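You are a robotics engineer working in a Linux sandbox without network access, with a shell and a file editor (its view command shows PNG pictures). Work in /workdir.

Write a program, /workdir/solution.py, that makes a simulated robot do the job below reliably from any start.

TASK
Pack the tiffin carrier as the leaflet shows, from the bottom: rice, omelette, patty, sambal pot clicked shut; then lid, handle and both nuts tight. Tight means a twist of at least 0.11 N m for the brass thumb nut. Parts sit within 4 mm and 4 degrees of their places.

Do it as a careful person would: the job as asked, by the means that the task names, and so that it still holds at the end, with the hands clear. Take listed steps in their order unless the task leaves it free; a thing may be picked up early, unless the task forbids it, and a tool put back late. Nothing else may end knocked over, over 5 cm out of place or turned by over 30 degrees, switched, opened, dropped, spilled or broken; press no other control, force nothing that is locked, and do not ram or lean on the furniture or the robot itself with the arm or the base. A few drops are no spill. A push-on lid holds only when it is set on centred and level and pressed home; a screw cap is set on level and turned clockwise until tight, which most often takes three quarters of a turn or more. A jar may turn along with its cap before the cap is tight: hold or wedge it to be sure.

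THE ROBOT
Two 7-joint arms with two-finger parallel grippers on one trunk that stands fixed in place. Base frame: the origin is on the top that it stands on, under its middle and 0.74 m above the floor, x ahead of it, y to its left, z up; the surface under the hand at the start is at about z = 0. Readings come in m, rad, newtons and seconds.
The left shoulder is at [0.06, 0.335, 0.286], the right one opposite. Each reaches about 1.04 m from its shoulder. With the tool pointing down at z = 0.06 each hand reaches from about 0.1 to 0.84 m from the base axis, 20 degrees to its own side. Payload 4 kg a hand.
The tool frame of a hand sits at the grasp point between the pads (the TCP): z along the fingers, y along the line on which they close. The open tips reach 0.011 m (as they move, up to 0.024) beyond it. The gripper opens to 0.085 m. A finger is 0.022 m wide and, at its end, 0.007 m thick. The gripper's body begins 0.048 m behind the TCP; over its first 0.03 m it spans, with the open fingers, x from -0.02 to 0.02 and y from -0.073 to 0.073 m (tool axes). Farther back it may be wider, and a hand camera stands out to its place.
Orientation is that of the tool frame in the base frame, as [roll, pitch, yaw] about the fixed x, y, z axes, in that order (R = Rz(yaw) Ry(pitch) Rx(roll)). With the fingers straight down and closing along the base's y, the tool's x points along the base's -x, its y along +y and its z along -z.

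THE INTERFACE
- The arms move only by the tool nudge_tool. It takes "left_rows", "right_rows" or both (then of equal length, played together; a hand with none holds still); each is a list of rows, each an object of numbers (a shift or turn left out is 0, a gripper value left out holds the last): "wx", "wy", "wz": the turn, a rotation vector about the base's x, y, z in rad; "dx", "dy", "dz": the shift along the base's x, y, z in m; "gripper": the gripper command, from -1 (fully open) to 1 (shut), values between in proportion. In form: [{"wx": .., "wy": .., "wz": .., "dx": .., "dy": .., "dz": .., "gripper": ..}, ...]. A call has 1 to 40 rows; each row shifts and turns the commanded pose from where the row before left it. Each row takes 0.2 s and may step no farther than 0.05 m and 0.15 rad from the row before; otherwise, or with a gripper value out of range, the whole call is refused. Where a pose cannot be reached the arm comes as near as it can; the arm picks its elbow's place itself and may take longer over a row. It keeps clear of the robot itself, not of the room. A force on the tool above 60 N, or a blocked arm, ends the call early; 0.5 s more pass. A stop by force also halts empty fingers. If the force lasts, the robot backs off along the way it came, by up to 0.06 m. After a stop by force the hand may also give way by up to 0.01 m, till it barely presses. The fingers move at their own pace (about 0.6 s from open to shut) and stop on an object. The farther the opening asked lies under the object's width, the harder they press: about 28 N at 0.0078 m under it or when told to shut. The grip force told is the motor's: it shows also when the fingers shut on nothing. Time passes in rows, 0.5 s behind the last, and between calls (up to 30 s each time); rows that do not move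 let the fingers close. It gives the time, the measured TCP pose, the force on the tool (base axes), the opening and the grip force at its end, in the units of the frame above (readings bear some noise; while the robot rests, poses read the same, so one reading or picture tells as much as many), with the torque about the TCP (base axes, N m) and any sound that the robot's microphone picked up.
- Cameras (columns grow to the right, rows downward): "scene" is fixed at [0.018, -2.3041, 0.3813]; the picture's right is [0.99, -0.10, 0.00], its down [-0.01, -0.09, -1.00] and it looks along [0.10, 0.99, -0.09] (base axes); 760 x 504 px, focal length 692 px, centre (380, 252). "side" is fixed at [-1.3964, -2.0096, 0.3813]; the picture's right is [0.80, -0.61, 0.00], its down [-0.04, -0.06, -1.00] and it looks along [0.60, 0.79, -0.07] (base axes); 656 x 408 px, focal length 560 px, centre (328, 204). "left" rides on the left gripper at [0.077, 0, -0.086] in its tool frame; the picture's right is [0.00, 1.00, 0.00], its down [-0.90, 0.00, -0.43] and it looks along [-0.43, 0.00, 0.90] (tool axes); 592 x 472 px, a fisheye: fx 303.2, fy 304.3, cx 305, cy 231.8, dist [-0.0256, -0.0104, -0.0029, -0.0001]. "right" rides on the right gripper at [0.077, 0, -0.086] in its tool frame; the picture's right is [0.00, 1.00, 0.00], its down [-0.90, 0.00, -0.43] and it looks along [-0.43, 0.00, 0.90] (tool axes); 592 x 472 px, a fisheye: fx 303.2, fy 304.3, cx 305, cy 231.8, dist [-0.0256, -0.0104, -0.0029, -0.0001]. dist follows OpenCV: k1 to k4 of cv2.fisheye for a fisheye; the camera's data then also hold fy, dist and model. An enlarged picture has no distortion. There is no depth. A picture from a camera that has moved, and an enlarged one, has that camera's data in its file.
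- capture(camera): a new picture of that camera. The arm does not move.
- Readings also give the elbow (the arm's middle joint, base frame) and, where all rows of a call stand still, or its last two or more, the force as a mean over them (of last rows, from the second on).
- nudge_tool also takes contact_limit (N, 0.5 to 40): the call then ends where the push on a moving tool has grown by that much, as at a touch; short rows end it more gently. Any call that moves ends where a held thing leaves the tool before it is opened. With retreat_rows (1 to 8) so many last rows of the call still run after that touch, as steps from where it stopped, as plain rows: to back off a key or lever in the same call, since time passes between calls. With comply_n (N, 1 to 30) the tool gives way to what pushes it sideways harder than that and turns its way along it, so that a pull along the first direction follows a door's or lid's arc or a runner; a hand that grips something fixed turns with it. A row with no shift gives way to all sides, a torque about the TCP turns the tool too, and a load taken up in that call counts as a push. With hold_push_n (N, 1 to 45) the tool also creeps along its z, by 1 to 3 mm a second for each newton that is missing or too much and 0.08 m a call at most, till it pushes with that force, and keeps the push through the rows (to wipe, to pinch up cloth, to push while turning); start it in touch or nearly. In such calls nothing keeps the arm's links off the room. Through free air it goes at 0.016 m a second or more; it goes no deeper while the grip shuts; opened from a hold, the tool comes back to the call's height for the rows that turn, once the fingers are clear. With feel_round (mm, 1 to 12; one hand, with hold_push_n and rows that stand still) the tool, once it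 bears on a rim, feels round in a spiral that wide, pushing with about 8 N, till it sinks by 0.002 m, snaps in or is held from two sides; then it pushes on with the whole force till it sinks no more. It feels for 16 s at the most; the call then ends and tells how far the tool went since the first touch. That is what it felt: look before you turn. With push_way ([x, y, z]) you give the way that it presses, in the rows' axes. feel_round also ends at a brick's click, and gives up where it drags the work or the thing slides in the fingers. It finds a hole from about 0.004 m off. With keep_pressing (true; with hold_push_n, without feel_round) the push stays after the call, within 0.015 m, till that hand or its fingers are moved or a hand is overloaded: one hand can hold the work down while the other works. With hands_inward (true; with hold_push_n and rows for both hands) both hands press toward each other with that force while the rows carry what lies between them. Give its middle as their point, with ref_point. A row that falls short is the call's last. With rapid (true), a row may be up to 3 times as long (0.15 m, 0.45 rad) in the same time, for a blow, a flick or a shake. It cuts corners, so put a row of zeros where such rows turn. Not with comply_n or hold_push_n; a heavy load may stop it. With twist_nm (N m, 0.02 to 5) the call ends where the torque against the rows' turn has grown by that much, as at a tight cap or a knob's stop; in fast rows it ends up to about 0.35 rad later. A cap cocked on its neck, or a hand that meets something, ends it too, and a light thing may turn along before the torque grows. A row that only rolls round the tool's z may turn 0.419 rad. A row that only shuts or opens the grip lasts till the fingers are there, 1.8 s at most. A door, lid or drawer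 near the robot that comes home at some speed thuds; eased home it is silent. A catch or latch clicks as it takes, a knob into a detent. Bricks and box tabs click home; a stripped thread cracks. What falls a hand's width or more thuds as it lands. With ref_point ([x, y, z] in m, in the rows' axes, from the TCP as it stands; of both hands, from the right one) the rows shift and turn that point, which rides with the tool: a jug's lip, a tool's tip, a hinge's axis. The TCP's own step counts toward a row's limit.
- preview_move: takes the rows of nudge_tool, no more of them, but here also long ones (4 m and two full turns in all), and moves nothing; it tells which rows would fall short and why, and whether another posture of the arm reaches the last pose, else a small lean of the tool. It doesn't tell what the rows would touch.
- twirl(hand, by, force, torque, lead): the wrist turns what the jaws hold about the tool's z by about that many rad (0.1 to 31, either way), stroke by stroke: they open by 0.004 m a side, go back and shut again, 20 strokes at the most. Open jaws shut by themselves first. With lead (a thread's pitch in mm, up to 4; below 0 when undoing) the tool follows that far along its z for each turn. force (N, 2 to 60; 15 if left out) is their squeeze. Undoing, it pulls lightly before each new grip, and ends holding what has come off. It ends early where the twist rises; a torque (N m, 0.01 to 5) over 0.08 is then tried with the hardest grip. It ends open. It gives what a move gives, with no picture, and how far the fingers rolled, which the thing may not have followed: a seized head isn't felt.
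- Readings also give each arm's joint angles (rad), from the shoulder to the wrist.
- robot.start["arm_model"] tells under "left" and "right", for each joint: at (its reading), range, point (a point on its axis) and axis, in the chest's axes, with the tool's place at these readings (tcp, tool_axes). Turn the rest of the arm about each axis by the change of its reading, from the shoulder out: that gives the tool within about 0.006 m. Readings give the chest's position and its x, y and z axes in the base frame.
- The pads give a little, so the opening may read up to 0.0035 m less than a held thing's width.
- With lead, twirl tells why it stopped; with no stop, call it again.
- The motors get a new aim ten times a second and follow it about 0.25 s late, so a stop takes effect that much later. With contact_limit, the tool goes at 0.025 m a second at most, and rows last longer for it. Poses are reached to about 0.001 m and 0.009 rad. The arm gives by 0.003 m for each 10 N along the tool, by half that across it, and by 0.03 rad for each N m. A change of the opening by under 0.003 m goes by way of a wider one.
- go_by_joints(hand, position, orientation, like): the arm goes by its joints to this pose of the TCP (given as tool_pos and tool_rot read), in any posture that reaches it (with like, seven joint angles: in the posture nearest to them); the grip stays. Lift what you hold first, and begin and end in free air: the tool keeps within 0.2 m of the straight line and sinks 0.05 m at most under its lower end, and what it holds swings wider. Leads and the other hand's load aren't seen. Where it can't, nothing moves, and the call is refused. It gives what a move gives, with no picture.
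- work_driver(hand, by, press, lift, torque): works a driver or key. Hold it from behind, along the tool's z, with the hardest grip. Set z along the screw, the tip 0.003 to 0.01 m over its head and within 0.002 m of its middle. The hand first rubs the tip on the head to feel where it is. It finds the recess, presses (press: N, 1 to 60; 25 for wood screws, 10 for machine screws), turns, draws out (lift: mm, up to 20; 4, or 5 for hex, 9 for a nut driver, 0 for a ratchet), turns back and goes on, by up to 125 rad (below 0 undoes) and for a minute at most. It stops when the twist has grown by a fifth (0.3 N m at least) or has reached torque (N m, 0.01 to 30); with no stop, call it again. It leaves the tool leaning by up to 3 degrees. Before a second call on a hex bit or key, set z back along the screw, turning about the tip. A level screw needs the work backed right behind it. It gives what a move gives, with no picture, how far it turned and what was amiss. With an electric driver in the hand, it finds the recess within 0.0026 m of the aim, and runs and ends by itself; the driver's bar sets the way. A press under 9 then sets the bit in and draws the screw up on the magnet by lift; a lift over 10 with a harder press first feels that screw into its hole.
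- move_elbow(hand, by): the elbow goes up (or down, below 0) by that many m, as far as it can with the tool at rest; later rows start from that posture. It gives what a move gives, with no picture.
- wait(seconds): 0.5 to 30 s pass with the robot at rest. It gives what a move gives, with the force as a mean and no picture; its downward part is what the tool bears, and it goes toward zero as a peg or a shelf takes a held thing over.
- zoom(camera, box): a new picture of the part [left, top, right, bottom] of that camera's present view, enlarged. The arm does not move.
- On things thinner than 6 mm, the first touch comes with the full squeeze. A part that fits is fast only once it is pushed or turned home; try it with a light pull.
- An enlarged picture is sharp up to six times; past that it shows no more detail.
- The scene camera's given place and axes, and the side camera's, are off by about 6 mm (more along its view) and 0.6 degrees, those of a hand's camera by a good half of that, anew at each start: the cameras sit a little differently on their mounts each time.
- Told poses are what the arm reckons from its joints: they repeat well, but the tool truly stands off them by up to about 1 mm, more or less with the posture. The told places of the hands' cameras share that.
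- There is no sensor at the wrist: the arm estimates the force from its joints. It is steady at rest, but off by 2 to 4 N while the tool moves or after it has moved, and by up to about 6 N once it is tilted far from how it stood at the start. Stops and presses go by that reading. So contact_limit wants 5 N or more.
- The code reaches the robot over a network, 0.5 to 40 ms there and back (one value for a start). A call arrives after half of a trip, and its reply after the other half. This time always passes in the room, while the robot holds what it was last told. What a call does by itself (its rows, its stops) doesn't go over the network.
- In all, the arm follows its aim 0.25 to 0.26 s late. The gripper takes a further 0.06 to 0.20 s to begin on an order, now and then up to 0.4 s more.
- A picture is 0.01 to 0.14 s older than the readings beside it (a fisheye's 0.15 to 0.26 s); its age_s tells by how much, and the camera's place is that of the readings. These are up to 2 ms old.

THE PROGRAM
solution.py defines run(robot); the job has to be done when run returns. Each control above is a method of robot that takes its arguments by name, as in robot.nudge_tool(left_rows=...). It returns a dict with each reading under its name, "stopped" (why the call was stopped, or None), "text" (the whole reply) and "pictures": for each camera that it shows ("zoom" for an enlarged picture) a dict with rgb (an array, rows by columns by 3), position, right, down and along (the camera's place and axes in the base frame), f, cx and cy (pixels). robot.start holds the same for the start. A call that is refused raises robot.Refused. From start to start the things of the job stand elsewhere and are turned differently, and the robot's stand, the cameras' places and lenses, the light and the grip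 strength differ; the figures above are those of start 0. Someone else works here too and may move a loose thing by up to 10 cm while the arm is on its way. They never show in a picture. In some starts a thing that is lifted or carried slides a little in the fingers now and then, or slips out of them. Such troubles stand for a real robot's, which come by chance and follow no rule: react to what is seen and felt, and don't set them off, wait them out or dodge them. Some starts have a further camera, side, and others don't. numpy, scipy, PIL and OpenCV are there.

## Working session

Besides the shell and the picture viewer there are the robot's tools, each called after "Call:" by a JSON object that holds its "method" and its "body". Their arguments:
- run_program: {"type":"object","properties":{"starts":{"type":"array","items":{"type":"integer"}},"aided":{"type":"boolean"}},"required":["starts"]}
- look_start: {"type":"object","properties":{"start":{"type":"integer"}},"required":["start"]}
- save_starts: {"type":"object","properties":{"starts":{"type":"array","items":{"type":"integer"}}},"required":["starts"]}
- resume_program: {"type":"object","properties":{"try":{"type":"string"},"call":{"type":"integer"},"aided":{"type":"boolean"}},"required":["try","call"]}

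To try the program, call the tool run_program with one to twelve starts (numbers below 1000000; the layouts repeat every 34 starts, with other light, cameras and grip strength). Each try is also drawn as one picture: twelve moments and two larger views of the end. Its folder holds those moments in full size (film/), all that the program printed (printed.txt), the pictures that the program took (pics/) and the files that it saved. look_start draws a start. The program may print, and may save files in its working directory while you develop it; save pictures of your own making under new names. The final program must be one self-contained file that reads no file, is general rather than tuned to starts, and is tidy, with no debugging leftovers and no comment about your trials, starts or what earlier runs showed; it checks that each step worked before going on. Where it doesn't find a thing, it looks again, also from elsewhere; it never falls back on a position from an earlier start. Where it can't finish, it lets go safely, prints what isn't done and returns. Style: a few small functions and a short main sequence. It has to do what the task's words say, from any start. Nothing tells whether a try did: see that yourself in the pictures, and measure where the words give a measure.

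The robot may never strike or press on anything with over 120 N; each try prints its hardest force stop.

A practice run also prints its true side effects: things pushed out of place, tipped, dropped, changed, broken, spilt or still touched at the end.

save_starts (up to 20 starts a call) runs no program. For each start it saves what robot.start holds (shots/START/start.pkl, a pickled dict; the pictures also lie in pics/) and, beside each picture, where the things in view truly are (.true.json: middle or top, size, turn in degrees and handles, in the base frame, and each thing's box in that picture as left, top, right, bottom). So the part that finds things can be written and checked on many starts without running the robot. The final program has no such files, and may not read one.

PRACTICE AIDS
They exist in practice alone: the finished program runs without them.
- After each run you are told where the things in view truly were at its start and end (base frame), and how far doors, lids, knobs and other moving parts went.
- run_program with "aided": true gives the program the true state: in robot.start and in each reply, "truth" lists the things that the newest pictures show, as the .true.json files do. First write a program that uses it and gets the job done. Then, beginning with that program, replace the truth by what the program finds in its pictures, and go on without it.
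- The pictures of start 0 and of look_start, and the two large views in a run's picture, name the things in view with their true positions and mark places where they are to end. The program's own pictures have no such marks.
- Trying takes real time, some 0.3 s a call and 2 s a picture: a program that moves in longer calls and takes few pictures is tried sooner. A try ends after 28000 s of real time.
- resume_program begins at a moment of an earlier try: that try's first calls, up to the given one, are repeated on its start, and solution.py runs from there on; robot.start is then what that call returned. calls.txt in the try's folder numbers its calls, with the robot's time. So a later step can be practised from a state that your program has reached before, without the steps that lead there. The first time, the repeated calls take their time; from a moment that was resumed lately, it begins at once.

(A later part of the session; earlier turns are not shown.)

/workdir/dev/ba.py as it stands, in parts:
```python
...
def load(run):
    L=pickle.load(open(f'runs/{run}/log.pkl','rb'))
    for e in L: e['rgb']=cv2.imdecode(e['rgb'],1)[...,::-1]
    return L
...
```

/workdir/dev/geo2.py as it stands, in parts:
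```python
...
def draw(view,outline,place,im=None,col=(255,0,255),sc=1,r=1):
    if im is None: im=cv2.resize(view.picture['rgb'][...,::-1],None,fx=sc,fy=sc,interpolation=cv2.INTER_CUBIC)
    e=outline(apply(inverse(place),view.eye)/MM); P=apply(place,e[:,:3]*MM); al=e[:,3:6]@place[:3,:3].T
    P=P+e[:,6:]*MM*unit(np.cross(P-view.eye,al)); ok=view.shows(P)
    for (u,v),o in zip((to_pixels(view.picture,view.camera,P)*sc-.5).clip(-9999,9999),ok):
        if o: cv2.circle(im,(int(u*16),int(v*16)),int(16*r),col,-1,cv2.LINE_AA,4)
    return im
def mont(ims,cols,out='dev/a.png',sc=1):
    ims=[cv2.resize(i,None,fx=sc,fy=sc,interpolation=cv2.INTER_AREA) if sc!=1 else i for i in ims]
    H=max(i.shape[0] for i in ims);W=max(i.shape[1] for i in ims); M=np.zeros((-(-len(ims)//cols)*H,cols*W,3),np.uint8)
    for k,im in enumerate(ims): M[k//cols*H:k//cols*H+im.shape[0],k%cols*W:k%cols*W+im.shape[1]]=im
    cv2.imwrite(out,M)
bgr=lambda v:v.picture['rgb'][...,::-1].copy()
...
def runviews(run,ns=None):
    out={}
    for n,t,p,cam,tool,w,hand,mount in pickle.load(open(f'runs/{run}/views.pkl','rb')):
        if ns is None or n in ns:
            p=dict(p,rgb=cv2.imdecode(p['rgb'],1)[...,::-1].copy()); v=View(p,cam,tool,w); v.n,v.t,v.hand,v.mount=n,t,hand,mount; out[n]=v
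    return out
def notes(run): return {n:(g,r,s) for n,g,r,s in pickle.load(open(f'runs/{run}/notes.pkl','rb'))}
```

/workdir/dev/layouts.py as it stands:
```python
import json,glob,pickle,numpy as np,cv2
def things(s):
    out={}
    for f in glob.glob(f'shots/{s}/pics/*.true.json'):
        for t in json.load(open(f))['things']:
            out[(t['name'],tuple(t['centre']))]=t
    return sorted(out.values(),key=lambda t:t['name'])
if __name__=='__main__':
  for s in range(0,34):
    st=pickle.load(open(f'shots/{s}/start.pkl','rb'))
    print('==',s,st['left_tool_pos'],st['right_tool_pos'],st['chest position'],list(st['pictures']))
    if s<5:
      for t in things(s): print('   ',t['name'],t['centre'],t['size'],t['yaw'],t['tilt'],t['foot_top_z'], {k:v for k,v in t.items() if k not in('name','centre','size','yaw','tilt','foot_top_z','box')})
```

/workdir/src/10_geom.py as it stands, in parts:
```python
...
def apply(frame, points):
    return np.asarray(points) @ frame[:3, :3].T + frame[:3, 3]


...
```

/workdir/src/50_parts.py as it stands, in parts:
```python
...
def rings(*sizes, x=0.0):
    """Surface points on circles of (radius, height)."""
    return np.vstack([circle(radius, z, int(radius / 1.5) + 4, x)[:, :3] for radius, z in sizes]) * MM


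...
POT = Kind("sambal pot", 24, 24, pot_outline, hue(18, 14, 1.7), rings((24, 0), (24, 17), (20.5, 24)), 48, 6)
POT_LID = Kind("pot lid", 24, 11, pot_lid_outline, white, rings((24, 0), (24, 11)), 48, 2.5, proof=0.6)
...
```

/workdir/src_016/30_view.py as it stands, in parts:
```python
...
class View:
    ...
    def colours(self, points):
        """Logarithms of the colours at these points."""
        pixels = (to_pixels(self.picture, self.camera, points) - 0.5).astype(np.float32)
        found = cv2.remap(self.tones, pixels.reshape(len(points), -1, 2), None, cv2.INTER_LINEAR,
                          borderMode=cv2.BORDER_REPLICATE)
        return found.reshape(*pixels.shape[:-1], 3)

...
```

```bash
cd /workdir; cat runs/020_start25/out.txt | cut -c1-170 | tail -90
```

```text
[681 1233s]   squeeze w 3.6 g 24.0
[687 1240s]   hold 0.78 [ 1.14 -0.27 -1.3   0.16  0.13  1.07] at [273.17 234.3  284.68] tilt 0.5 | err [0.04 0.16] foot 285 tilt 0 dyaw 0.0 g 23.9
[690 1243s]   rod 0.75 [-0.21  0.8   0.02] err [-0.57  0.12  0.08]
[693 1245s]   rod 0.74 [0.01 1.26 0.02] err [-0.32  0.29 -0.23]
[696 1254s]   hold 0.76 [-0.19  0.1  -0.01  0.15  0.01 -0.01] at [300.39 165.34 255.86] tilt 0.5 | err [0.19 0.36] foot 256 tilt 1 dyaw 0.1 g 24.4
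[702 1261s]   hold 0.78 [ 0.02  0.19  0.14  0.11 -0.    0.08] at [300.44 167.01 200.79] tilt 0.4 | err [ 0.45 -0.15] foot 201 tilt 0 dyaw 0.0 g 24.4
[705 1264s]   hold 0.75 [-0.07 -0.04 -0.06 -0.02  0.07 -0.04] at [300.71 167.17 189.42] tilt 0.4 | err [-0.31 -0.  ] foot 190 tilt 0 dyaw 0.0 g 24.2
[706 1266s] DROP tin u 1 [296.1 113.9 234.4]
Trouble: dropped on purpose
[714 1274s]   locate tin 0.81 at [301.62 165.89 138.7 ] tilt 0.1 | err [-0.38 -0.15] foot 139 tilt 0 dyaw 0.1 moved 1.4
[714 1274s]  on carrier? True 0.81
[714 1274s] PACK tin
[714 1274s]  plan tin left lean 0 
[724 1303s]   locate tin 0.71 at [301.17 167.08 138.34] tilt 0.6 | err [-0.62  1.01] foot 139 tilt 0 dyaw 0.1 moved 1.3
[731 1312s]   squeeze w 3.6 g 24.1
[738 1318s]   hold 0.55 [ 0.83  0.52 -0.79  0.03 -0.89 -0.63] at [311.03  78.44 283.89] tilt 1.1 | err [0.45 0.3 ] foot 284 tilt 1 dyaw -0.0 g 24.0
[741 1321s]   rod 0.62 [0.1  0.6  0.02] err [-0.34  0.74  0.08]
[744 1324s]   rod 0.62 [0.61 0.13 0.02] err [ 0.15  0.4  -0.24]
[747 1332s]   hold 0.52 [-0.15 -0.37 -0.08  0.05  1.12  0.58] at [299.12 166.77 253.66] tilt 0.4 | err [-0.    0.65] foot 254 tilt 1 dyaw -0.0 g 23.7
[751 1337s]   hold 0.56 [ 0.07 -0.24 -0.61 -0.35  0.11 -0.33] at [300.04 168.21 199.89] tilt 0.9 | err [-0.06  0.89] foot 201 tilt 1 dyaw -0.3 g 23.6
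[755 1341s]   hold 0.59 [-0.25 -0.25  1.17 -0.06 -0.    0.67] at [302.51 167.45 190.13] tilt 0.5 | err [-0.54  1.24] foot 191 tilt 0 dyaw -0.2 g 24.1
[756 1344s]   lower -1.8 F [0.3, -0.9, 3.2] off [-0.09 -0.61] stop
[760 1348s]   locate tin 0.75 at [301.   166.85 138.18] tilt 0.5 | err [0.18 0.77] foot 139 tilt 0 dyaw -0.3 moved 0.3
[760 1348s]  seated [  -0.09   -0.41  130.28   -0.87   -0.25 -179.52]
[760 1348s] PACK sambal pot
[760 1348s]  plan sambal pot right lean 13 
[769 1378s]   locate sambal pot 0.90 at [ 359.63 -247.61    5.13] tilt 14.2 | err [-0.33  0.45] foot -2 tilt 14 moved 1.9
[774 1387s]   squeeze w 48.0 g 27.6
[782 1398s]   hold 0.85 [ 0.61 -0.11 -0.07 -0.66 -0.18  0.06] at [300.75 166.19 302.12] tilt 0.6 | err [-0.15  0.12] foot 302 tilt 1 g 28.1
[785 1400s]   locate tin 0.79 at [301.08 165.5  138.39] tilt 0.2 | err [ 0.15 -0.56] foot 139 tilt 0 dyaw -0.5 moved 1.4
[787 1402s]   hold 0.88 [ 0.03  0.   -0.04 -0.07 -0.04 -0.  ] at [300.74 165.67 255.08] tilt 0.9 | err [-0.14 -0.49] foot 255 tilt 1 g 27.6
[792 1409s]   hold 0.93 [-0.01 -0.04  0.03 -0.03 -0.07  0.  ] at [301.52 165.03 155.31] tilt 0.3 | err [ 0.47 -0.  ] foot 156 tilt 1 g 28.2
[793 1411s] DROP sambal pot u 1 [301.3 165.5 182.9]
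Trouble: dropped on purpose
[801 1419s]   locate sambal pot 0.87 at [301.24 165.06 142.95] tilt 0.2 | err [0.28 0.07] foot 143 tilt 0 moved 0.4
[801 1419s]  on carrier? True 0.45
[801 1419s] PACK sambal pot
[801 1419s]  plan sambal pot left lean 0 
[811 1444s]   locate sambal pot 0.89 at [301.12 166.35 142.6 ] tilt 0.4 | err [0.2  1.34] foot 143 tilt 0 moved 1.3
[815 1451s]   squeeze w 47.5 g 27.8
[821 1457s]   hold 0.73 [ 0.45 -0.   -0.21 -0.1   0.04  0.  ] at [300.92 165.3  302.48] tilt 0.5 | err [-0.14  1.22] foot 303 tilt 1 g 27.5
[824 1460s]   locate tin 0.76 at [300.92 166.23 138.27] tilt 0.4 | err [0.02 0.36] foot 139 tilt 0 dyaw -0.5 moved 0.8
[826 1461s]   hold 0.84 [ 0.01 -0.08 -0.04 -0.14 -0.06 -0.  ] at [300.46 165.94 254.64] tilt 0.7 | err [-0.57  0.8 ] foot 255 tilt 1 g 28.0
[831 1469s]   hold 0.95 [-0.    0.01  0.09  0.05 -0.15 -0.  ] at [300.47 166.44 155.53] tilt 0.7 | err [-0.54  1.29] foot 156 tilt 1 g 27.9
[835 1473s]   lower -0.3 F [-0.3, 0.4, 2.3] off [ 0.09 -0.3 ] stop
[839 1477s]   locate sambal pot 0.89 at [301.03 165.76 142.51] tilt 0.3 | err [0.09 0.73] foot 143 tilt 0 moved 0.1
[839 1477s]  seated [ -0.04  -0.86 134.61   0.42   0.53 140.11]
[839 1477s] PACK pot lid
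[839 1477s]  plan pot lid right lean 0 
[848 1504s]   locate pot lid 0.81 at [ 567.49 -200.26    0.13] tilt 0.1 | err [ 0.5  -0.25] foot 0 tilt 0 moved 0.9
[851 1510s]   squeeze w 48.4 g 27.5
[858 1520s]   hold 0.87 [0.27 0.02 0.04 0.08 0.38 0.06] at [300.9  165.04 305.73] tilt 0.7 | err [-0.14 -0.01] foot 306 tilt 1 g 27.7
[861 1523s]   locate sambal pot 0.91 at [300.89 164.21 142.61] tilt 0.3 | err [-0.05 -0.76] foot 143 tilt 0 moved 1.6
[863 1524s]   hold 0.87 [ 0.    0.01 -0.06  0.12  0.06  0.  ] at [300.88 165.78 254.87] tilt 1.0 | err [-0.16  0.69] foot 255 tilt 1 g 27.8
[869 1532s]   hold 0.87 [-0.04  0.03  0.13  0.11 -0.07  0.  ] at [301.11 163.64 172.7 ] tilt 0.5 | err [0.08 0.6 ] foot 173 tilt 0 g 27.4
[872 1535s] DROP pot lid u 1 [301.3 164.3 195.9]
Trouble: dropped on purpose
[880 1544s]   MISSING locate ['0.54', '0.55'] [301.05 164.19 171.2 ]
[880 1544s]  on carrier? False 0.55
[898 1572s] survey 5 board [338.15 212.32   0.03] frame [301.02 166.1    7.17]
[898 1572s] PACK pot lid
[898 1572s]  plan pot lid left lean 45 relay
[907 1601s]   MISSING locate ['0.38', '0.33'] [347.71 167.52  18.86]
Trouble: the pot lid is not where it was
[927 1636s] survey 5 board [338.11 212.23   0.07] frame [301.02 166.1    7.17]
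[927 1636s] PACK pot lid
[927 1636s]  plan pot lid left lean 45 relay
[936 1665s]   MISSING locate ['0.34', '0.34'] [353.75 183.32  18.99]
Trouble: the pot lid is not where it was
[956 1700s] survey 5 board [338.36 212.94   0.06] frame [301.02 166.1    7.17]
[956 1700s] PACK pot lid
Trouble: there is no way to take hold of the pot lid
[976 1734s] survey 5 board [338.3  211.96   0.12] frame [301.02 166.1    7.17]
[976 1734s] PACK pot lid
Trouble: there is no way to take hold of the pot lid
[996 1767s] survey 5 board [338.6  212.05   0.1 ] frame [301.02 166.1    7.17]
[996 1767s] PACK pot lid
[996 1767s]  plan pot lid left lean 45 relay
[1005 1797s]   MISSING locate ['0.36', '0.35'] [350.97 165.31  19.19]
Trouble: the pot lid is not where it was
[1025 1832s] survey 5 board [338.49 212.65   0.1 ] frame [301.02 166.1    7.17]
[1025 1832s] PACK pot lid
[1025 1832s]  plan pot lid left lean 45 relay
[1034 1862s]   MISSING locate ['0.39', '0.35'] [346.08 166.23  18.98]
Trouble: the pot lid is not where it was
[1054 1896s] survey 5 board [338.35 212.02   0.11] frame [301.02 166.1    7.17]
[1054 1896s] PACK pot lid
Trouble: there is no way to take hold of the pot lid
Giving up: too many attempts
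Not done: pot lid, lid, handle, nut, nut
```

```bash
cd /workdir; python - <<'E'
exec(open('dev/geo2.py').read())
V=runviews('020_start25',[880,879,878]); print(V.keys())
v=V[max(V)]
N=pickle.load(open('runs/020_start25/notes.pkl','rb'))
for n in N:
    if n[0]==880: print(n[1][:3,3]*1e3,n[1][2,2],n[2][:3,3]*1e3,n[2][2,2],n[3])
print([ (t['name'],t['centre'],t['foot_top_z'],t.get('tilt')) for t in v.t if 'pot' in t['name']])
g=[n for n in N if n[0]==880]
ims=[bgr(v)]+[draw(v,POT_LID.outline,n[2],r=1.5) for n in g]
mont(ims,3,sc=.8)
E
```

```text
dict_keys([880])
[300.87 164.08 159.9 ] 0.9999701149258079 [300.95 164.08 160.27] 0.9999977192367064 0.5444473970621918
[300.85 164.   170.9 ] -0.9999701149258079 [301.05 164.19 171.2 ] -0.9999972778658276 0.5507040525964079
[('potato patty', [0.301, 0.165, 0.111], [0.101, 0.122], 0), ('sambal pot', [0.301, 0.164, 0.155], [0.143, 0.167], 0), ('sambal pot lid', [0.301, 0.164, 0.167], [0.161, 0.172], 0)]
```

View /workdir/dev/a.png

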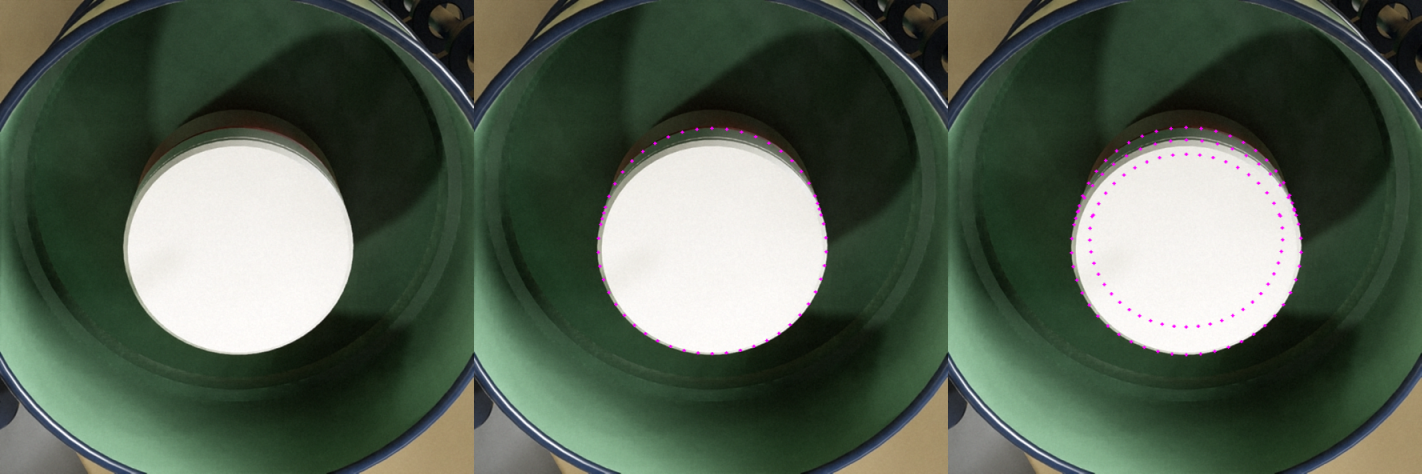

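```bash
cd /workdir; for k in "pot lid" "lid" "nut" "handle" "rice" "omelette" "patty" "sambal pot" "tin"; do echo -n "$k: "; cat runs/01[2-9]_*/out.txt runs/020*/out.txt | grep "  locate $k 0" | sed -E 's/.*locate [a-z ]+ (0\.[0-9]+) at \[ *([-0-9.]+) +([-0-9.]+) +([-0-9.]+) *\].*/\1@\4/' | sort | head -12 | tr '\n' ' '; echo; done; grep -h -B1 "the pot lid is not" runs/01[0-9]*/out.txt | grep MISSING | head -30
```

```text
pot lid: 0.32@0.17 0.33@8.3 0.37@8.26 0.39@8.27 0.40@160.02 0.41@0.32 0.41@155.42 0.41@156.18 0.41@156.55 0.41@159.92 0.41@8.3 0.41@8.38 
lid: 0.40@180.65 0.72@7.41 0.73@6.08 0.73@7.43 0.73@7.92 0.74@7.37 0.75@5.66 0.75@7.06 0.75@7.87 0.76@180.07 0.76@180.93 0.76@6.7 
nut: 0.41@7.48 0.48@0.39 0.49@7.84 0.49@8.28 0.50@0.24 0.50@7.66 0.50@8.11 0.50@8.46 0.51@0.5 0.51@8.16 0.51@8.21 0.51@8.64 
handle: 0.40@203.9 0.41@203.98 0.42@202.74 0.42@203.95 0.43@204.94 0.43@7.87 0.44@204.01 0.45@204.03 0.45@8.01 0.46@201.96 0.46@203.91 0.47@203.88 
rice: 0.37@7.89 0.38@8.15 0.38@8.28 0.39@-0.17 0.41@16.94 0.41@7.87 0.41@8.03 0.42@-0.02 0.42@-0.06 0.42@-0.15 0.42@16.83 0.42@16.85 
omelette: 0.36@7.83 0.38@-0.26 0.41@-0.24 0.41@-0.32 0.41@8. 0.42@-0.16 0.42@12.53 0.42@7.7 0.42@7.9 0.42@8.11 0.43@7.87 0.44@-0.31 
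patty: 0.35@8.05 0.40@7.94 0.42@-0.02 0.42@4.72 0.42@8.08 0.43@0.21 0.43@19.42 0.45@0.08 0.45@7.91 0.46@8.24 0.48@-0.1 0.48@8.03 
sambal pot: 0.35@8.2 0.36@7.9 0.40@7.77 0.40@7.94 0.40@7.96 0.41@7.68 0.41@7.7 0.41@7.81 0.42@7.82 0.42@7.93 0.43@7.11 0.43@7.66 
tin: 0.40@8.04 0.41@138.38 0.42@54.44 0.46@7.84 0.52@8.19 0.55@136.43 0.55@52.9 0.58@140.19 0.59@11.37 0.59@7.58 0.60@12.49 0.60@136.6 
[623 976s]   MISSING locate 0.65 [ 476.88 -443.06    5.58]
[659 1278s]   MISSING locate 0.29 [354.58 183.15  18.92]
```

```bash
cd /workdir; cat runs/020_start2/out.txt | cut -c1-150 | grep -n -E "DROP|Trouble|PACK|UNPACK|carrier\?|MISSING|plan|set down|survey|seated|locate" | head -90
```

```text
1:[23 35s] survey 13 board [337.34 113.42  -0.05] frame [351.66  86.5   85.44]
2:[23 35s] PACK tin
3:[23 35s]  plan tin right lean 0 
4:[29 64s]   locate tin 0.73 at [192.15 320.02   7.35] tilt 0.7 | err [-0.03 -0.75] foot 8 tilt 0 dyaw 0.1 moved 1.3
13:[68 120s]   locate tin 0.76 at [353.34  86.97  11.98] tilt 0.1 | err [-0.64 -0.02] foot 13 tilt 0 dyaw -0.1 moved 0.7
14:[68 120s]  seated [  0.64  -0.27   4.    -0.06  -0.3  179.95]
15:[68 120s] PACK rice
16:[68 120s]  plan rice left lean 23 relay
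17:[76 144s]   locate rice 0.81 at [196.01 469.06   8.37] tilt 0.2 | err [1.   1.13] foot 8 tilt 0 moved 1.9
19:[84 157s]  set down [317.36 612.18  25.7 ]
21:[92 180s]  plan rice left lean 0 
22:[98 198s]   locate rice 0.84 at [318.26 614.46  -0.06] tilt 0.2 | err [0.28 0.5 ] foot 0 tilt 0 moved 1.5
26:[117 224s]   locate tin 0.74 at [353.97  86.95  12.49] tilt 0.4 | err [-0.09  0.1 ] foot 13 tilt 0 dyaw -0.3 moved 0.6
30:[129 247s] DROP rice u 1 [353.9  86.8 280.8]
31:Trouble: dropped on purpose
32:[135 253s]   locate rice 0.75 at [354.78  85.89  17.01] tilt 0.2 | err [ 0.72 -0.1 ] foot 17 tilt 0 moved 1.3
33:[135 253s]  on carrier? True 0.47
34:[135 253s] PACK rice
35:[135 253s]  plan rice right lean 0 
36:[145 281s]   locate rice 0.77 at [354.48  86.04  16.95] tilt 0.2 | err [0.43 0.06] foot 17 tilt 0 moved 0.3
39:[160 298s]   locate tin 0.80 at [353.96  87.19  12.15] tilt 0.1 | err [-0.07  0.15] foot 13 tilt 0 dyaw -0.3 moved 0.2
43:[171 316s]   locate rice 0.72 at [354.24  87.45  16.92] tilt 0.0 | err [0.24 0.46] foot 17 tilt 0 moved 0.7
44:[171 316s]  seated [  0.91  -0.54   8.95   0.05  -0.16 120.05]
45:[171 316s] PACK tin
46:[171 316s]  plan tin left lean 0 
47:[180 340s]   locate tin 0.80 at [400.28 322.59   7.55] tilt 0.3 | err [0.27 0.45] foot 8 tilt 0 dyaw -0.7 moved 1.0
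56:[209 375s] DROP tin u 1 [406.4  93.7 234.5]
57:Trouble: dropped on purpose
58:[217 384s]   locate tin 0.42 at [354.25  86.64  54.44] tilt 0.8 | err [ 0.3  -2.04] foot 46 tilt 7 dyaw 0.6 moved 0.8
59:[217 384s]  on carrier? True 0.42
60:[217 384s] PACK tin
61:[217 384s]  plan tin right lean 1 
62:[226 403s]   MISSING locate ['0.38'] [352.95  87.4   54.52]
63:Trouble: the tin is not where it was
64:[263 461s] survey 10 board [338.23 112.84  -0.23] frame [353.62  86.94  86.08]
65:[263 461s] PACK tin
66:[263 461s]  plan tin left lean 5 
67:[273 491s]   locate tin 0.85 at [150.8  -42.03   4.88] tilt 6.4 | err [ 0.25 -0.  ] foot -4 tilt 6 dyaw 0.3 moved 1.1
76:Trouble: the tin does not come to its seat
77:[305 533s]  set down [176.7 -85.   53.1]
79:[322 561s]   locate tin 0.76 at [353.8   87.01  54.76] tilt 0.5 | err [-0.33  0.19] foot 55 tilt 0 dyaw -0.4 moved 0.5
80:[322 561s]  on carrier? True 0.76
81:[322 561s] PACK tin
82:[322 561s]  seated [ 0.1  -0.5  46.78 -0.21  0.35 -0.53]
83:[322 561s] PACK omelette
84:[322 561s]  plan omelette left lean 15 
85:[329 575s]   locate omelette 0.76 at [219.85 562.87   7.28] tilt 15.2 | err [-0.12 -0.94] foot -3 tilt 19 moved 1.0
88:[347 599s]   locate tin 0.78 at [353.89  86.74  54.84] tilt 0.3 | err [-0.15 -0.17] foot 55 tilt 0 dyaw -0.4 moved 0.3
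92:[356 617s] DROP omelette u 1 [352.4  87.5 278.9]
93:Trouble: dropped on purpose
94:[362 623s]   locate omelette 0.94 at [352.21  85.56  59.05] tilt 0.2 | err [ 0.19 -0.41] foot 59 tilt 0 moved 2.0
95:[362 623s]  on carrier? True 0.94
96:[362 623s] PACK omelette
97:[362 623s]  plan omelette right lean 0 
98:[372 648s]   locate omelette 0.87 at [351.67  85.37  58.84] tilt 0.3 | err [-0.38 -0.62] foot 59 tilt 0 moved 0.6
99:[372 648s] UNPACK
100:[372 648s]  plan tin left lean 1 
101:[381 674s]   locate tin 0.73 at [354.03  87.48  54.71] tilt 0.6 | err [-0.19  0.56] foot 55 tilt 0 dyaw -0.2 moved 0.7
103:[387 682s]  set down [226.55   5.08  52.47]
104:[394 701s] PACK tin
105:[394 701s]  plan tin right lean 0 
106:[403 728s]   locate tin 0.88 at [412.68 -88.33   7.39] tilt 0.1 | err [-0.3  -0.33] foot 8 tilt 0 dyaw 0.2 moved 1.7
115:[436 777s]   locate tin 0.78 at [353.39  85.96  53.89] tilt 0.2 | err [ 0.4  -0.94] foot 55 tilt 0 dyaw 0.1 moved 0.9
116:[436 777s]  seated [  -0.23   -0.64   45.91   -0.27    0.23 -179.82]
117:[436 777s] PACK omelette
118:[436 777s]  plan omelette right lean 0 
119:[441 790s]   locate omelette 0.42 at [246.68 -40.07  12.53] tilt 0.0 | err [-3.33 -0.07] foot 10 tilt 27 moved 11.8
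120:[441 790s]  plan omelette right lean 0 
121:[446 801s]   locate omelette 0.54 at [244.9  -43.45  12.45] tilt 0.1 | err [-5.09 -4.44] foot 9 tilt 27 moved 3.8
122:Trouble: stopped in row 6 (right hand): the force on the tool changed by as much as was asked; the commanded pose now lies on the row's line, as far a
123:[485 864s] survey 8 board [337.37 113.66  -0.07] frame [352.87  86.16  85.91]
124:[485 864s] PACK omelette
125:Trouble: the omelette is not to be seen
126:[522 931s] survey 8 board [338.37 113.41  -0.26] frame [352.87  86.16  85.91]
127:[522 931s] PACK omelette
128:Trouble: the omelette is not to be seen
129:[559 993s] survey 8 board [338.21 113.81  -0.18] frame [352.87  86.16  85.91]
130:[559 993s] PACK omelette
131:Trouble: the omelette is not to be seen
132:[596 1057s] survey 8 board [337.66 113.32  -0.15] frame [352.87  86.16  85.91]
133:[596 1057s] PACK omelette
134:Trouble: the omelette is not to be seen
135:[633 1120s] survey 8 board [338.1  113.77  -0.1 ] frame [352.87  86.16  85.91]
136:[633 1120s] PACK omelette
137:Trouble: the omelette is not to be seen
138:[670 1186s] survey 8 board [337.98 113.11  -0.18] frame [352.87  86.16  85.91]
139:[670 1186s] PACK omelette
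140:Trouble: the omelette is not to be seen
141:[707 1252s] survey 8 board [337.8  113.62  -0.22] frame [352.87  86.16  85.91]
142:[707 1252s] PACK omelette
```

```bash
cd /workdir; for k in "pot lid" "lid" "nut" "handle" "rice" "omelette" "patty" "sambal pot" "tin"; do echo -n "$k: "; cat runs/016_*/out.txt runs/019*/out.txt runs/020*/out.txt | grep "  locate $k 0" | sed -E 's/.*locate [a-z ]+ (0\.[0-9]+) at \[ *([-0-9.]+) +([-0-9.]+) +([-0-9.]+) *\].*/\1@\4/' | sort | head -12 | tr '\n' ' '; echo; done
python - <<'E'
exec(open('dev/geo2.py').read())
import re,os
# re-run pot lid locate offline, on the carrier and on the worktop, with colour of the middle
for run in sorted(os.listdir('runs')):
    if run[:3] not in('012','013','016','019','020') or not os.path.exists(f'runs/{run}/views.pkl'): continue
    L=[l for l in open(f'runs/{run}/out.txt') if '  locate pot lid' in l or '  locate sambal pot' in l]
    ns={int(l[1:].split()[0]):l for l in L}
    if not ns: continue
    V=runviews(run,list(ns)); N=pickle.load(open(f'runs/{run}/notes.pkl','rb'))
    s=run+': '
    for n,l in ns.items():
        g=[x for x in N if x[0]==n][0]; v=V[n]
        if g[2][2,3]<.1: continue
        k=POT_LID if 'pot lid' in l else POT
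        c=np.median(v.colours(apply(g[2],rings((5,k.height),(10,k.height),(14,k.height)))),axis=0)
        s+='%s %.2f L%.2f r-b %.2f | '%('LID' if k is POT_LID else 'pot',g[3],c[1],c[0]-c[2])
    print(s)
E
```

```text
pot lid: 0.32@0.17 0.33@8.3 0.37@8.26 0.39@8.27 0.41@0.32 0.41@8.3 0.41@8.38 0.42@8.25 0.42@8.31 0.45@0.18 0.45@8.22 0.46@8.32 
lid: 0.73@7.43 0.74@7.37 0.75@7.06 0.76@6.7 0.79@6.63 0.80@5.79 0.81@180.14 0.82@5.85 0.82@7.64 0.82@7.7 0.83@-0.41 0.83@7.46 
nut: 0.41@7.48 0.48@0.39 0.49@7.84 0.49@8.28 0.50@0.24 0.50@7.66 0.50@8.11 0.50@8.46 0.51@0.5 0.51@8.16 0.51@8.21 0.51@8.64 
handle: 0.43@7.87 0.45@204.03 0.46@203.91 0.48@7.94 0.50@203.99 0.51@203.88 0.51@8.1 0.51@8.41 0.52@8.07 0.53@203.91 0.55@203.6 0.57@7.85 
rice: 0.37@7.89 0.38@8.15 0.38@8.28 0.39@-0.17 0.41@7.87 0.41@8.03 0.42@-0.02 0.42@-0.06 0.42@-0.15 0.43@-0.15 0.44@-0.2 0.45@0.21 
omelette: 0.36@7.83 0.38@-0.26 0.41@-0.24 0.41@-0.32 0.41@8. 0.42@-0.16 0.42@12.53 0.42@7.7 0.42@7.9 0.42@8.11 0.43@7.87 0.44@-0.31 
patty: 0.35@8.05 0.40@7.94 0.42@-0.02 0.42@4.72 0.42@8.08 0.43@0.21 0.43@19.42 0.45@0.08 0.45@7.91 0.46@8.24 0.48@-0.1 0.48@8.03 
sambal pot: 0.35@8.2 0.36@7.9 0.40@7.77 0.40@7.94 0.40@7.96 0.41@7.68 0.41@7.7 0.41@7.81 0.42@7.82 0.42@7.93 0.43@7.11 0.43@7.66 
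tin: 0.40@8.04 0.41@138.38 0.42@54.44 0.46@7.84 0.52@8.19 0.62@138.22 0.62@54.35 0.63@138.71 0.64@7.8 0.64@7.8 0.64@8. 0.65@138.24 
012_start13: pot 0.80 L4.27 r-b 1.34 | pot 0.82 L4.37 r-b 1.26 | LID 0.49 L4.33 r-b 1.28 | pot 0.88 L4.40 r-b 1.26 | LID 0.98 L5.58 r-b 0.01 | LID 0.84 L5.53 r-b 0.01 | 
012_start17: pot 0.81 L4.24 r-b 1.26 | pot 0.78 L4.11 r-b 1.40 | LID 0.49 L4.05 r-b 1.43 | pot 0.84 L4.17 r-b 1.37 | LID 0.41 L5.45 r-b 0.10 | LID 0.87 L5.46 r-b 0.10 | 
012_start26: pot 0.80 L4.12 r-b 1.50 | pot 0.77 L4.07 r-b 1.56 | LID 0.53 L4.21 r-b 1.59 | pot 0.82 L4.00 r-b 1.61 | LID 0.62 L5.39 r-b 0.14 | LID 0.76 L5.43 r-b 0.13 | 
012_start28: pot 0.79 L4.57 r-b 0.89 | pot 0.80 L4.61 r-b 0.94 | LID 0.46 L4.55 r-b 0.94 | LID 0.45 L4.62 r-b 0.92 | LID 0.52 L4.44 r-b 0.94 | LID 0.45 L4.52 r-b 0.94 | LID 0.41 L4.35 r-b 1.16 | LID 0.46 L4.53 r-b 0.94 | LID 0.50 L4.74 r-b 0.66 | LID 0.42 L4.57 r-b 0.93 | LID 0.45 L4.11 r-b 1.41 | LID 0.54 L4.47 r-b 0.95 | LID 0.43 L4.21 r-b 1.43 | LID 0.43 L4.45 r-b 0.94 | LID 0.48 L4.50 r-b 1.02 | LID 0.54 L4.58 r-b 0.94 | LID 0.60 L4.37 r-b 1.10 | LID 0.57 L4.27 r-b 1.18 | 
012_start3: pot 0.83 L4.36 r-b 1.42 | pot 0.74 L4.33 r-b 1.32 | LID 0.45 L4.29 r-b 1.33 | pot 0.86 L4.38 r-b 1.36 | LID 0.41 L5.44 r-b 0.08 | LID 0.81 L5.54 r-b 0.08 | 
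012_start31: pot 0.82 L4.29 r-b 1.16 | pot 0.77 L4.19 r-b 1.17 | LID 0.40 L4.37 r-b 1.12 | pot 0.88 L4.30 r-b 1.19 | LID 0.41 L5.40 r-b 0.13 | LID 0.96 L5.45 r-b 0.11 | 
012_start33: pot 0.77 L4.16 r-b 1.40 | pot 0.75 L4.17 r-b 1.47 | LID 0.44 L4.11 r-b 1.49 | pot 0.85 L4.01 r-b 1.49 | LID 0.96 L5.39 r-b 0.14 | LID 0.90 L5.36 r-b 0.14 | 
012_start4: pot 0.77 L4.12 r-b 1.16 | pot 0.77 L4.17 r-b 1.14 | LID 0.47 L4.19 r-b 1.21 | pot 0.86 L4.13 r-b 1.15 | LID 0.96 L5.40 r-b 0.10 | LID 0.86 L5.33 r-b 0.10 | 
012_start5: pot 0.81 L4.53 r-b 1.01 | pot 0.77 L4.43 r-b 1.19 | LID 0.46 L4.30 r-b 1.20 | pot 0.85 L4.44 r-b 1.17 | LID 0.61 L5.44 r-b 0.06 | LID 0.82 L5.48 r-b 0.07 | 
012_start9: pot 0.79 L3.94 r-b 1.64 | pot 0.73 L4.18 r-b 1.65 | LID 0.49 L4.02 r-b 1.69 | pot 0.86 L4.16 r-b 1.43 | LID 0.58 L5.45 r-b 0.13 | LID 0.83 L5.43 r-b 0.11 | 
013_start44: pot 0.92 L4.55 r-b 1.49 | pot 0.92 L4.41 r-b 1.27 | LID 0.97 L5.46 r-b 0.03 | 
013_start46: pot 0.92 L4.32 r-b 1.34 | pot 0.94 L4.38 r-b 1.39 | LID 0.96 L5.45 r-b 0.14 | 
013_start48: pot 0.89 L4.12 r-b 1.05 | pot 0.84 L3.97 r-b 1.38 | LID 0.95 L5.26 r-b 0.08 | 
013_start50: pot 0.85 L4.26 r-b 1.25 | pot 0.92 L4.20 r-b 1.40 | LID 0.98 L5.45 r-b 0.13 | 
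013_start53: pot 0.92 L4.21 r-b 1.34 | pot 0.92 L4.33 r-b 1.29 | LID 0.98 L5.49 r-b 0.10 | 
013_start54: pot 0.92 L4.41 r-b 1.47 | pot 0.93 L4.25 r-b 1.49 | LID 0.97 L5.41 r-b 0.16 | 
013_start56: pot 0.90 L4.26 r-b 1.12 | pot 0.93 L4.07 r-b 1.18 | LID 0.97 L5.29 r-b 0.13 | 
013_start57: pot 0.90 L4.30 r-b 1.42 | pot 0.91 L4.28 r-b 1.40 | LID 0.95 L5.44 r-b 0.20 | 
013_start58: pot 0.90 L4.45 r-b 1.43 | pot 0.92 L4.53 r-b 1.37 | LID 0.97 L5.46 r-b 0.07 | 
013_start62: pot 0.87 L4.49 r-b 1.30 | pot 0.91 L4.39 r-b 1.33 | LID 0.92 L5.51 r-b 0.14 | 
016_start11: pot 0.87 L4.50 r-b 0.90 | pot 0.91 L4.20 r-b 1.14 | LID 0.94 L5.54 r-b 0.05 | 
016_start14: pot 0.92 L4.04 r-b 1.46 | pot 0.87 L4.04 r-b 1.52 | LID 0.97 L5.48 r-b 0.04 | 
016_start16: pot 0.87 L4.37 r-b 1.37 | pot 0.90 L4.37 r-b 1.51 | LID 0.97 L5.48 r-b 0.07 | 
016_start19: pot 0.91 L4.16 r-b 1.67 | pot 0.93 L4.30 r-b 1.64 | LID 0.98 L5.50 r-b 0.21 | 
016_start21: pot 0.46 L4.34 r-b 1.03 | 
016_start25: pot 0.92 L4.46 r-b 1.18 | 
016_start27: pot 0.87 L4.18 r-b 1.29 | pot 0.91 L4.45 r-b 1.23 | LID 0.99 L5.57 r-b 0.06 | 
016_start32: 
016_start6: pot 0.91 L4.44 r-b 1.13 | pot 0.92 L4.54 r-b 1.17 | LID 0.98 L5.57 r-b 0.06 | 
020_start13: pot 0.91 L4.36 r-b 1.39 | pot 0.92 L4.43 r-b 1.29 | LID 0.96 L5.49 r-b 0.01 | 
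020_start25: pot 0.87 L4.73 r-b 1.18 | pot 0.89 L4.49 r-b 1.24 | pot 0.89 L4.51 r-b 1.25 | pot 0.91 L4.67 r-b 1.21 | 
```

```bash
cd /workdir; cat runs/020_start30/out.txt | cut -c1-150 | grep -E "DROP|Trouble|PACK|UNPACK|carrier\?|MISSING|plan|set down|survey|seated|locate" | sed -n 20,62p; cat dev/t_resurvey.py; echo; grep -h -A1 "locate tin" runs/01[2369]_*/out.txt runs/020*/out.txt | grep seated | sed -E 's/.*seated \[//; s/\]//' | awk '{z=$3; k=int((z+10)/42); d=z-4.5-42*k; printf "%.1f\n", d}' | sort -n | uniq -c | tr '\n' ';'
```

```text
Trouble: the rice is not where it was
[179 288s] survey 12 board [339.56 -87.95   0.05] frame [323.78 -86.15  90.2 ]
[179 288s] PACK rice
[179 288s]  plan rice left lean 0 
[186 317s]   locate rice 0.77 at [115.07 -12.92  -0.06] tilt 0.2 | err [0.12 0.08] foot 0 tilt 0 moved 0.8
[204 340s]   locate tin 0.83 at [322.83 -87.44  13.02] tilt 0.3 | err [-1.05  0.55] foot 13 tilt 0 dyaw 0.1 moved 0.9
[218 361s]   locate rice 0.69 at [322.79 -87.51  16.9 ] tilt 0.3 | err [-0.21  0.41] foot 17 tilt 0 moved 0.3
[218 361s]  seated [-1.14  0.08  8.97  0.04 -0.1  60.29]
[218 361s] PACK tin
[218 361s]  plan tin left lean 0 
[224 374s]   locate tin 0.89 at [413.   113.     7.79] tilt 0.3 | err [0.05 0.88] foot 8 tilt 0 dyaw -0.1 moved 0.2
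[255 411s] DROP tin u 1 [374.8 -76.2 238.1]
Trouble: dropped on purpose
[263 419s]   locate tin 0.83 at [321.18 -87.05  54.94] tilt 0.2 | err [-0.75  0.91] foot 55 tilt 0 dyaw 0.3 moved 2.2
[263 419s]  on carrier? True 0.83
[263 419s] PACK tin
[263 419s]  plan tin left lean 0 
[268 426s]   locate tin 0.75 at [321.5  -87.07  54.68] tilt 0.3 | err [-0.49  0.81] foot 55 tilt 0 dyaw 0.3 moved 0.3
[300 469s]   locate tin 0.80 at [322.68 -85.97  54.54] tilt 0.1 | err [-0.36  0.98] foot 55 tilt 0 dyaw -0.0 moved 0.6
[300 469s]  seated [-0.56  0.77 46.61 -0.    0.1  -0.25]
[300 469s] PACK omelette
[300 469s]  plan omelette left lean 15 relay
[306 481s]   locate omelette 0.87 at [251.16 362.11   9.07] tilt 20.3 | err [0.11 0.01] foot -4 tilt 19 moved 2.3
[320 500s]  set down [440.58 151.44  33.85]
[328 518s]  plan omelette left lean 0 
[333 529s]   locate omelette 0.90 at [438.79 152.63   7.99] tilt 0.1 | err [-0.22  0.63] foot 8 tilt 0 moved 0.7
[348 549s]   locate tin 0.79 at [321.78 -86.4   54.68] tilt 0.4 | err [-1.09  0.54] foot 55 tilt 0 dyaw 0.0 moved 1.0
[357 567s] DROP omelette u 1 [304.9 -85.7 280.4]
Trouble: dropped on purpose
[363 572s]   locate omelette 0.96 at [304.1  -85.15  59.07] tilt 0.2 | err [-0.91  0.82] foot 59 tilt 0 moved 17.7
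[363 572s]  on carrier? True 0.96
[363 572s] PACK omelette
[363 572s] UNPACK
[363 572s]  plan tin right lean 0 
[372 594s]   locate tin 0.81 at [322.49 -86.59  54.65] tilt 0.2 | err [-0.42  0.4 ] foot 55 tilt 0 dyaw -0.0 moved 0.7
[379 604s]  set down [228.35  60.13  52.47]
[387 625s] PACK tin
[387 625s]  plan tin right lean 0 
[393 637s]   locate tin 0.87 at [ 258.28 -287.5     7.52] tilt 0.2 | err [0.28 0.42] foot 8 tilt 0 dyaw -0.1 moved 0.6
[424 689s]   locate tin 0.72 at [323.93 -85.98  54.52] tilt 0.2 | err [-0.14  0.02] foot 55 tilt 0 dyaw 0.2 moved 0.5
[424 689s]  seated [  0.37  -0.85  46.59   0.37   0.14 179.91]
[424 689s] PACK omelette
[424 689s]  plan omelette right lean 0 relay
# replays the mid-run surveys of an aided run and compares the part in turn with the truth
exec(open('dev/mc.py').read())
import re
old=linear_sum_assignment; M=[None]
def linear_sum_assignment(m,maximize): M[0]=m; return old(m,maximize=True)
for run in sys.argv[1:]:
    s=int(run.split('start')[1]); T=open(f'runs/{run}/out.txt').read().split('\n'); V=runviews(run); stage=0; done=set()
    for i,l in enumerate(T):
        if ' seated ' in l: stage+=1
        if l.startswith('Not done'): break
        m=re.match(r'\[(\d+) \d+s\] survey \d+ board \[(.*?)\] frame \[(.*?)\]',l)
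        if not m or not stage or ORDER[stage][0] not in SMALL: continue
        n=int(m[1]); views=[V[k] for k in sorted(V) if k<=n and 'dist' in V[k].picture][-4:]
        b,f=(np.array(m[j].split(),float) for j in (2,3)); sc,_=scene_of(s)
        if sc is None: break
        sc.board=shift(*b[:2]*MM)@turn(z=np.radians(b[2])); sc.frame.place=shift(*f[:2]*MM,.008)@turn(z=np.radians(f[2]))
        sc.stack=[Part(k,shift(x*MM,0,z*MM)) for k,x,z in ORDER[:stage]]; kinds=sorted(sc.to_pack,key=PLAINEST_FIRST.index); k=sc.to_pack[0]
        sc.loose=sc.find(kinds,views); tt=[t for v in views for t in v.t if NM.get(t['name']) is k]
        for p in [p for p in sc.loose if p.kind is k] if tt else []:
            t=min(tt,key=lambda t:np.linalg.norm(t['centre']-p.middle)); e=np.linalg.norm((t['centre']-p.middle)[:2])*1e3
            print(run[4:],n,k.name,'err %.0f'%e,'tilt',t['tilt'],'true on carrier' if np.linalg.norm((t['centre']-sc.frame.middle)[:2])<.075 else '','in tin' if sc.tin_round(p) else '',np.sort(M[0][kinds.index(k)])[::-1][:3],flush=True)

      2 -0.6;      3 -0.5;      4 -0.4;      5 -0.3;     14 -0.2;     21 -0.1;      8 -0.0;      7 0.0;     21 0.1;     12 0.2;      3 0.3;      2 0.4;      1 0.5;
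```

```bash
cd /workdir; cat runs/020_start30/out.txt | cut -c1-150 | awk '/\[424 689s\] PACK/{f=1} f' | head -14; python - <<'E'
exec(open('dev/geo2.py').read())
V=runviews('020_start30'); ns=[n for n in sorted(V) if 424<n<475]; print(ns)
for n in ns[:2]: print(n,[(t['name'],t['centre'],t.get('tilt')) for t in V[n].t if 'tin' in t['name'] or 'omel' in t['name']])
mont([bgr(V[n]) for n in ns[:6]],3,sc=.8)
E
```

```text
[424 689s] PACK omelette
[424 689s]  plan omelette right lean 0 relay
[430 703s]   MISSING locate ['0.24'] [231.24 103.73  12.54]
Trouble: the omelette is not where it was
[465 760s] survey 9 board [339.31 -87.95   0.07] frame [323.16 -86.19  91.32]
[465 760s] PACK omelette
Trouble: the omelette is not to be seen
[499 822s] survey 9 board [339.38 -87.66   0.05] frame [323.16 -86.19  91.32]
[499 822s] PACK omelette
Trouble: the omelette is not to be seen
[533 881s] survey 9 board [339.3  -87.89   0.07] frame [323.16 -86.19  91.32]
[533 881s] PACK omelette
Trouble: the omelette is not to be seen
[567 943s] survey 9 board [339.55 -87.65   0.04] frame [323.16 -86.19  91.32]
[430, 439, 443, 446, 450, 454, 457, 461, 465, 473]
430 [('enamel tin', [0.323, -0.087, 0.036], 0), ('enamel tin', [0.238, 0.113, 0.031], 0), ('enamel tin', [0.324, -0.086, 0.078], 0), ('enamel tin', [0.413, -0.288, 0.031], 0), ('spring onion omelette', [0.24, 0.131, 0.021], 0)]
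439 [('enamel tin', [0.323, -0.087, 0.036], 0), ('enamel tin', [0.238, 0.113, 0.031], 0), ('enamel tin', [0.324, -0.086, 0.078], 0), ('enamel tin', [0.413, -0.288, 0.031], 0), ('spring onion omelette', [0.24, 0.131, 0.021], 0)]
```

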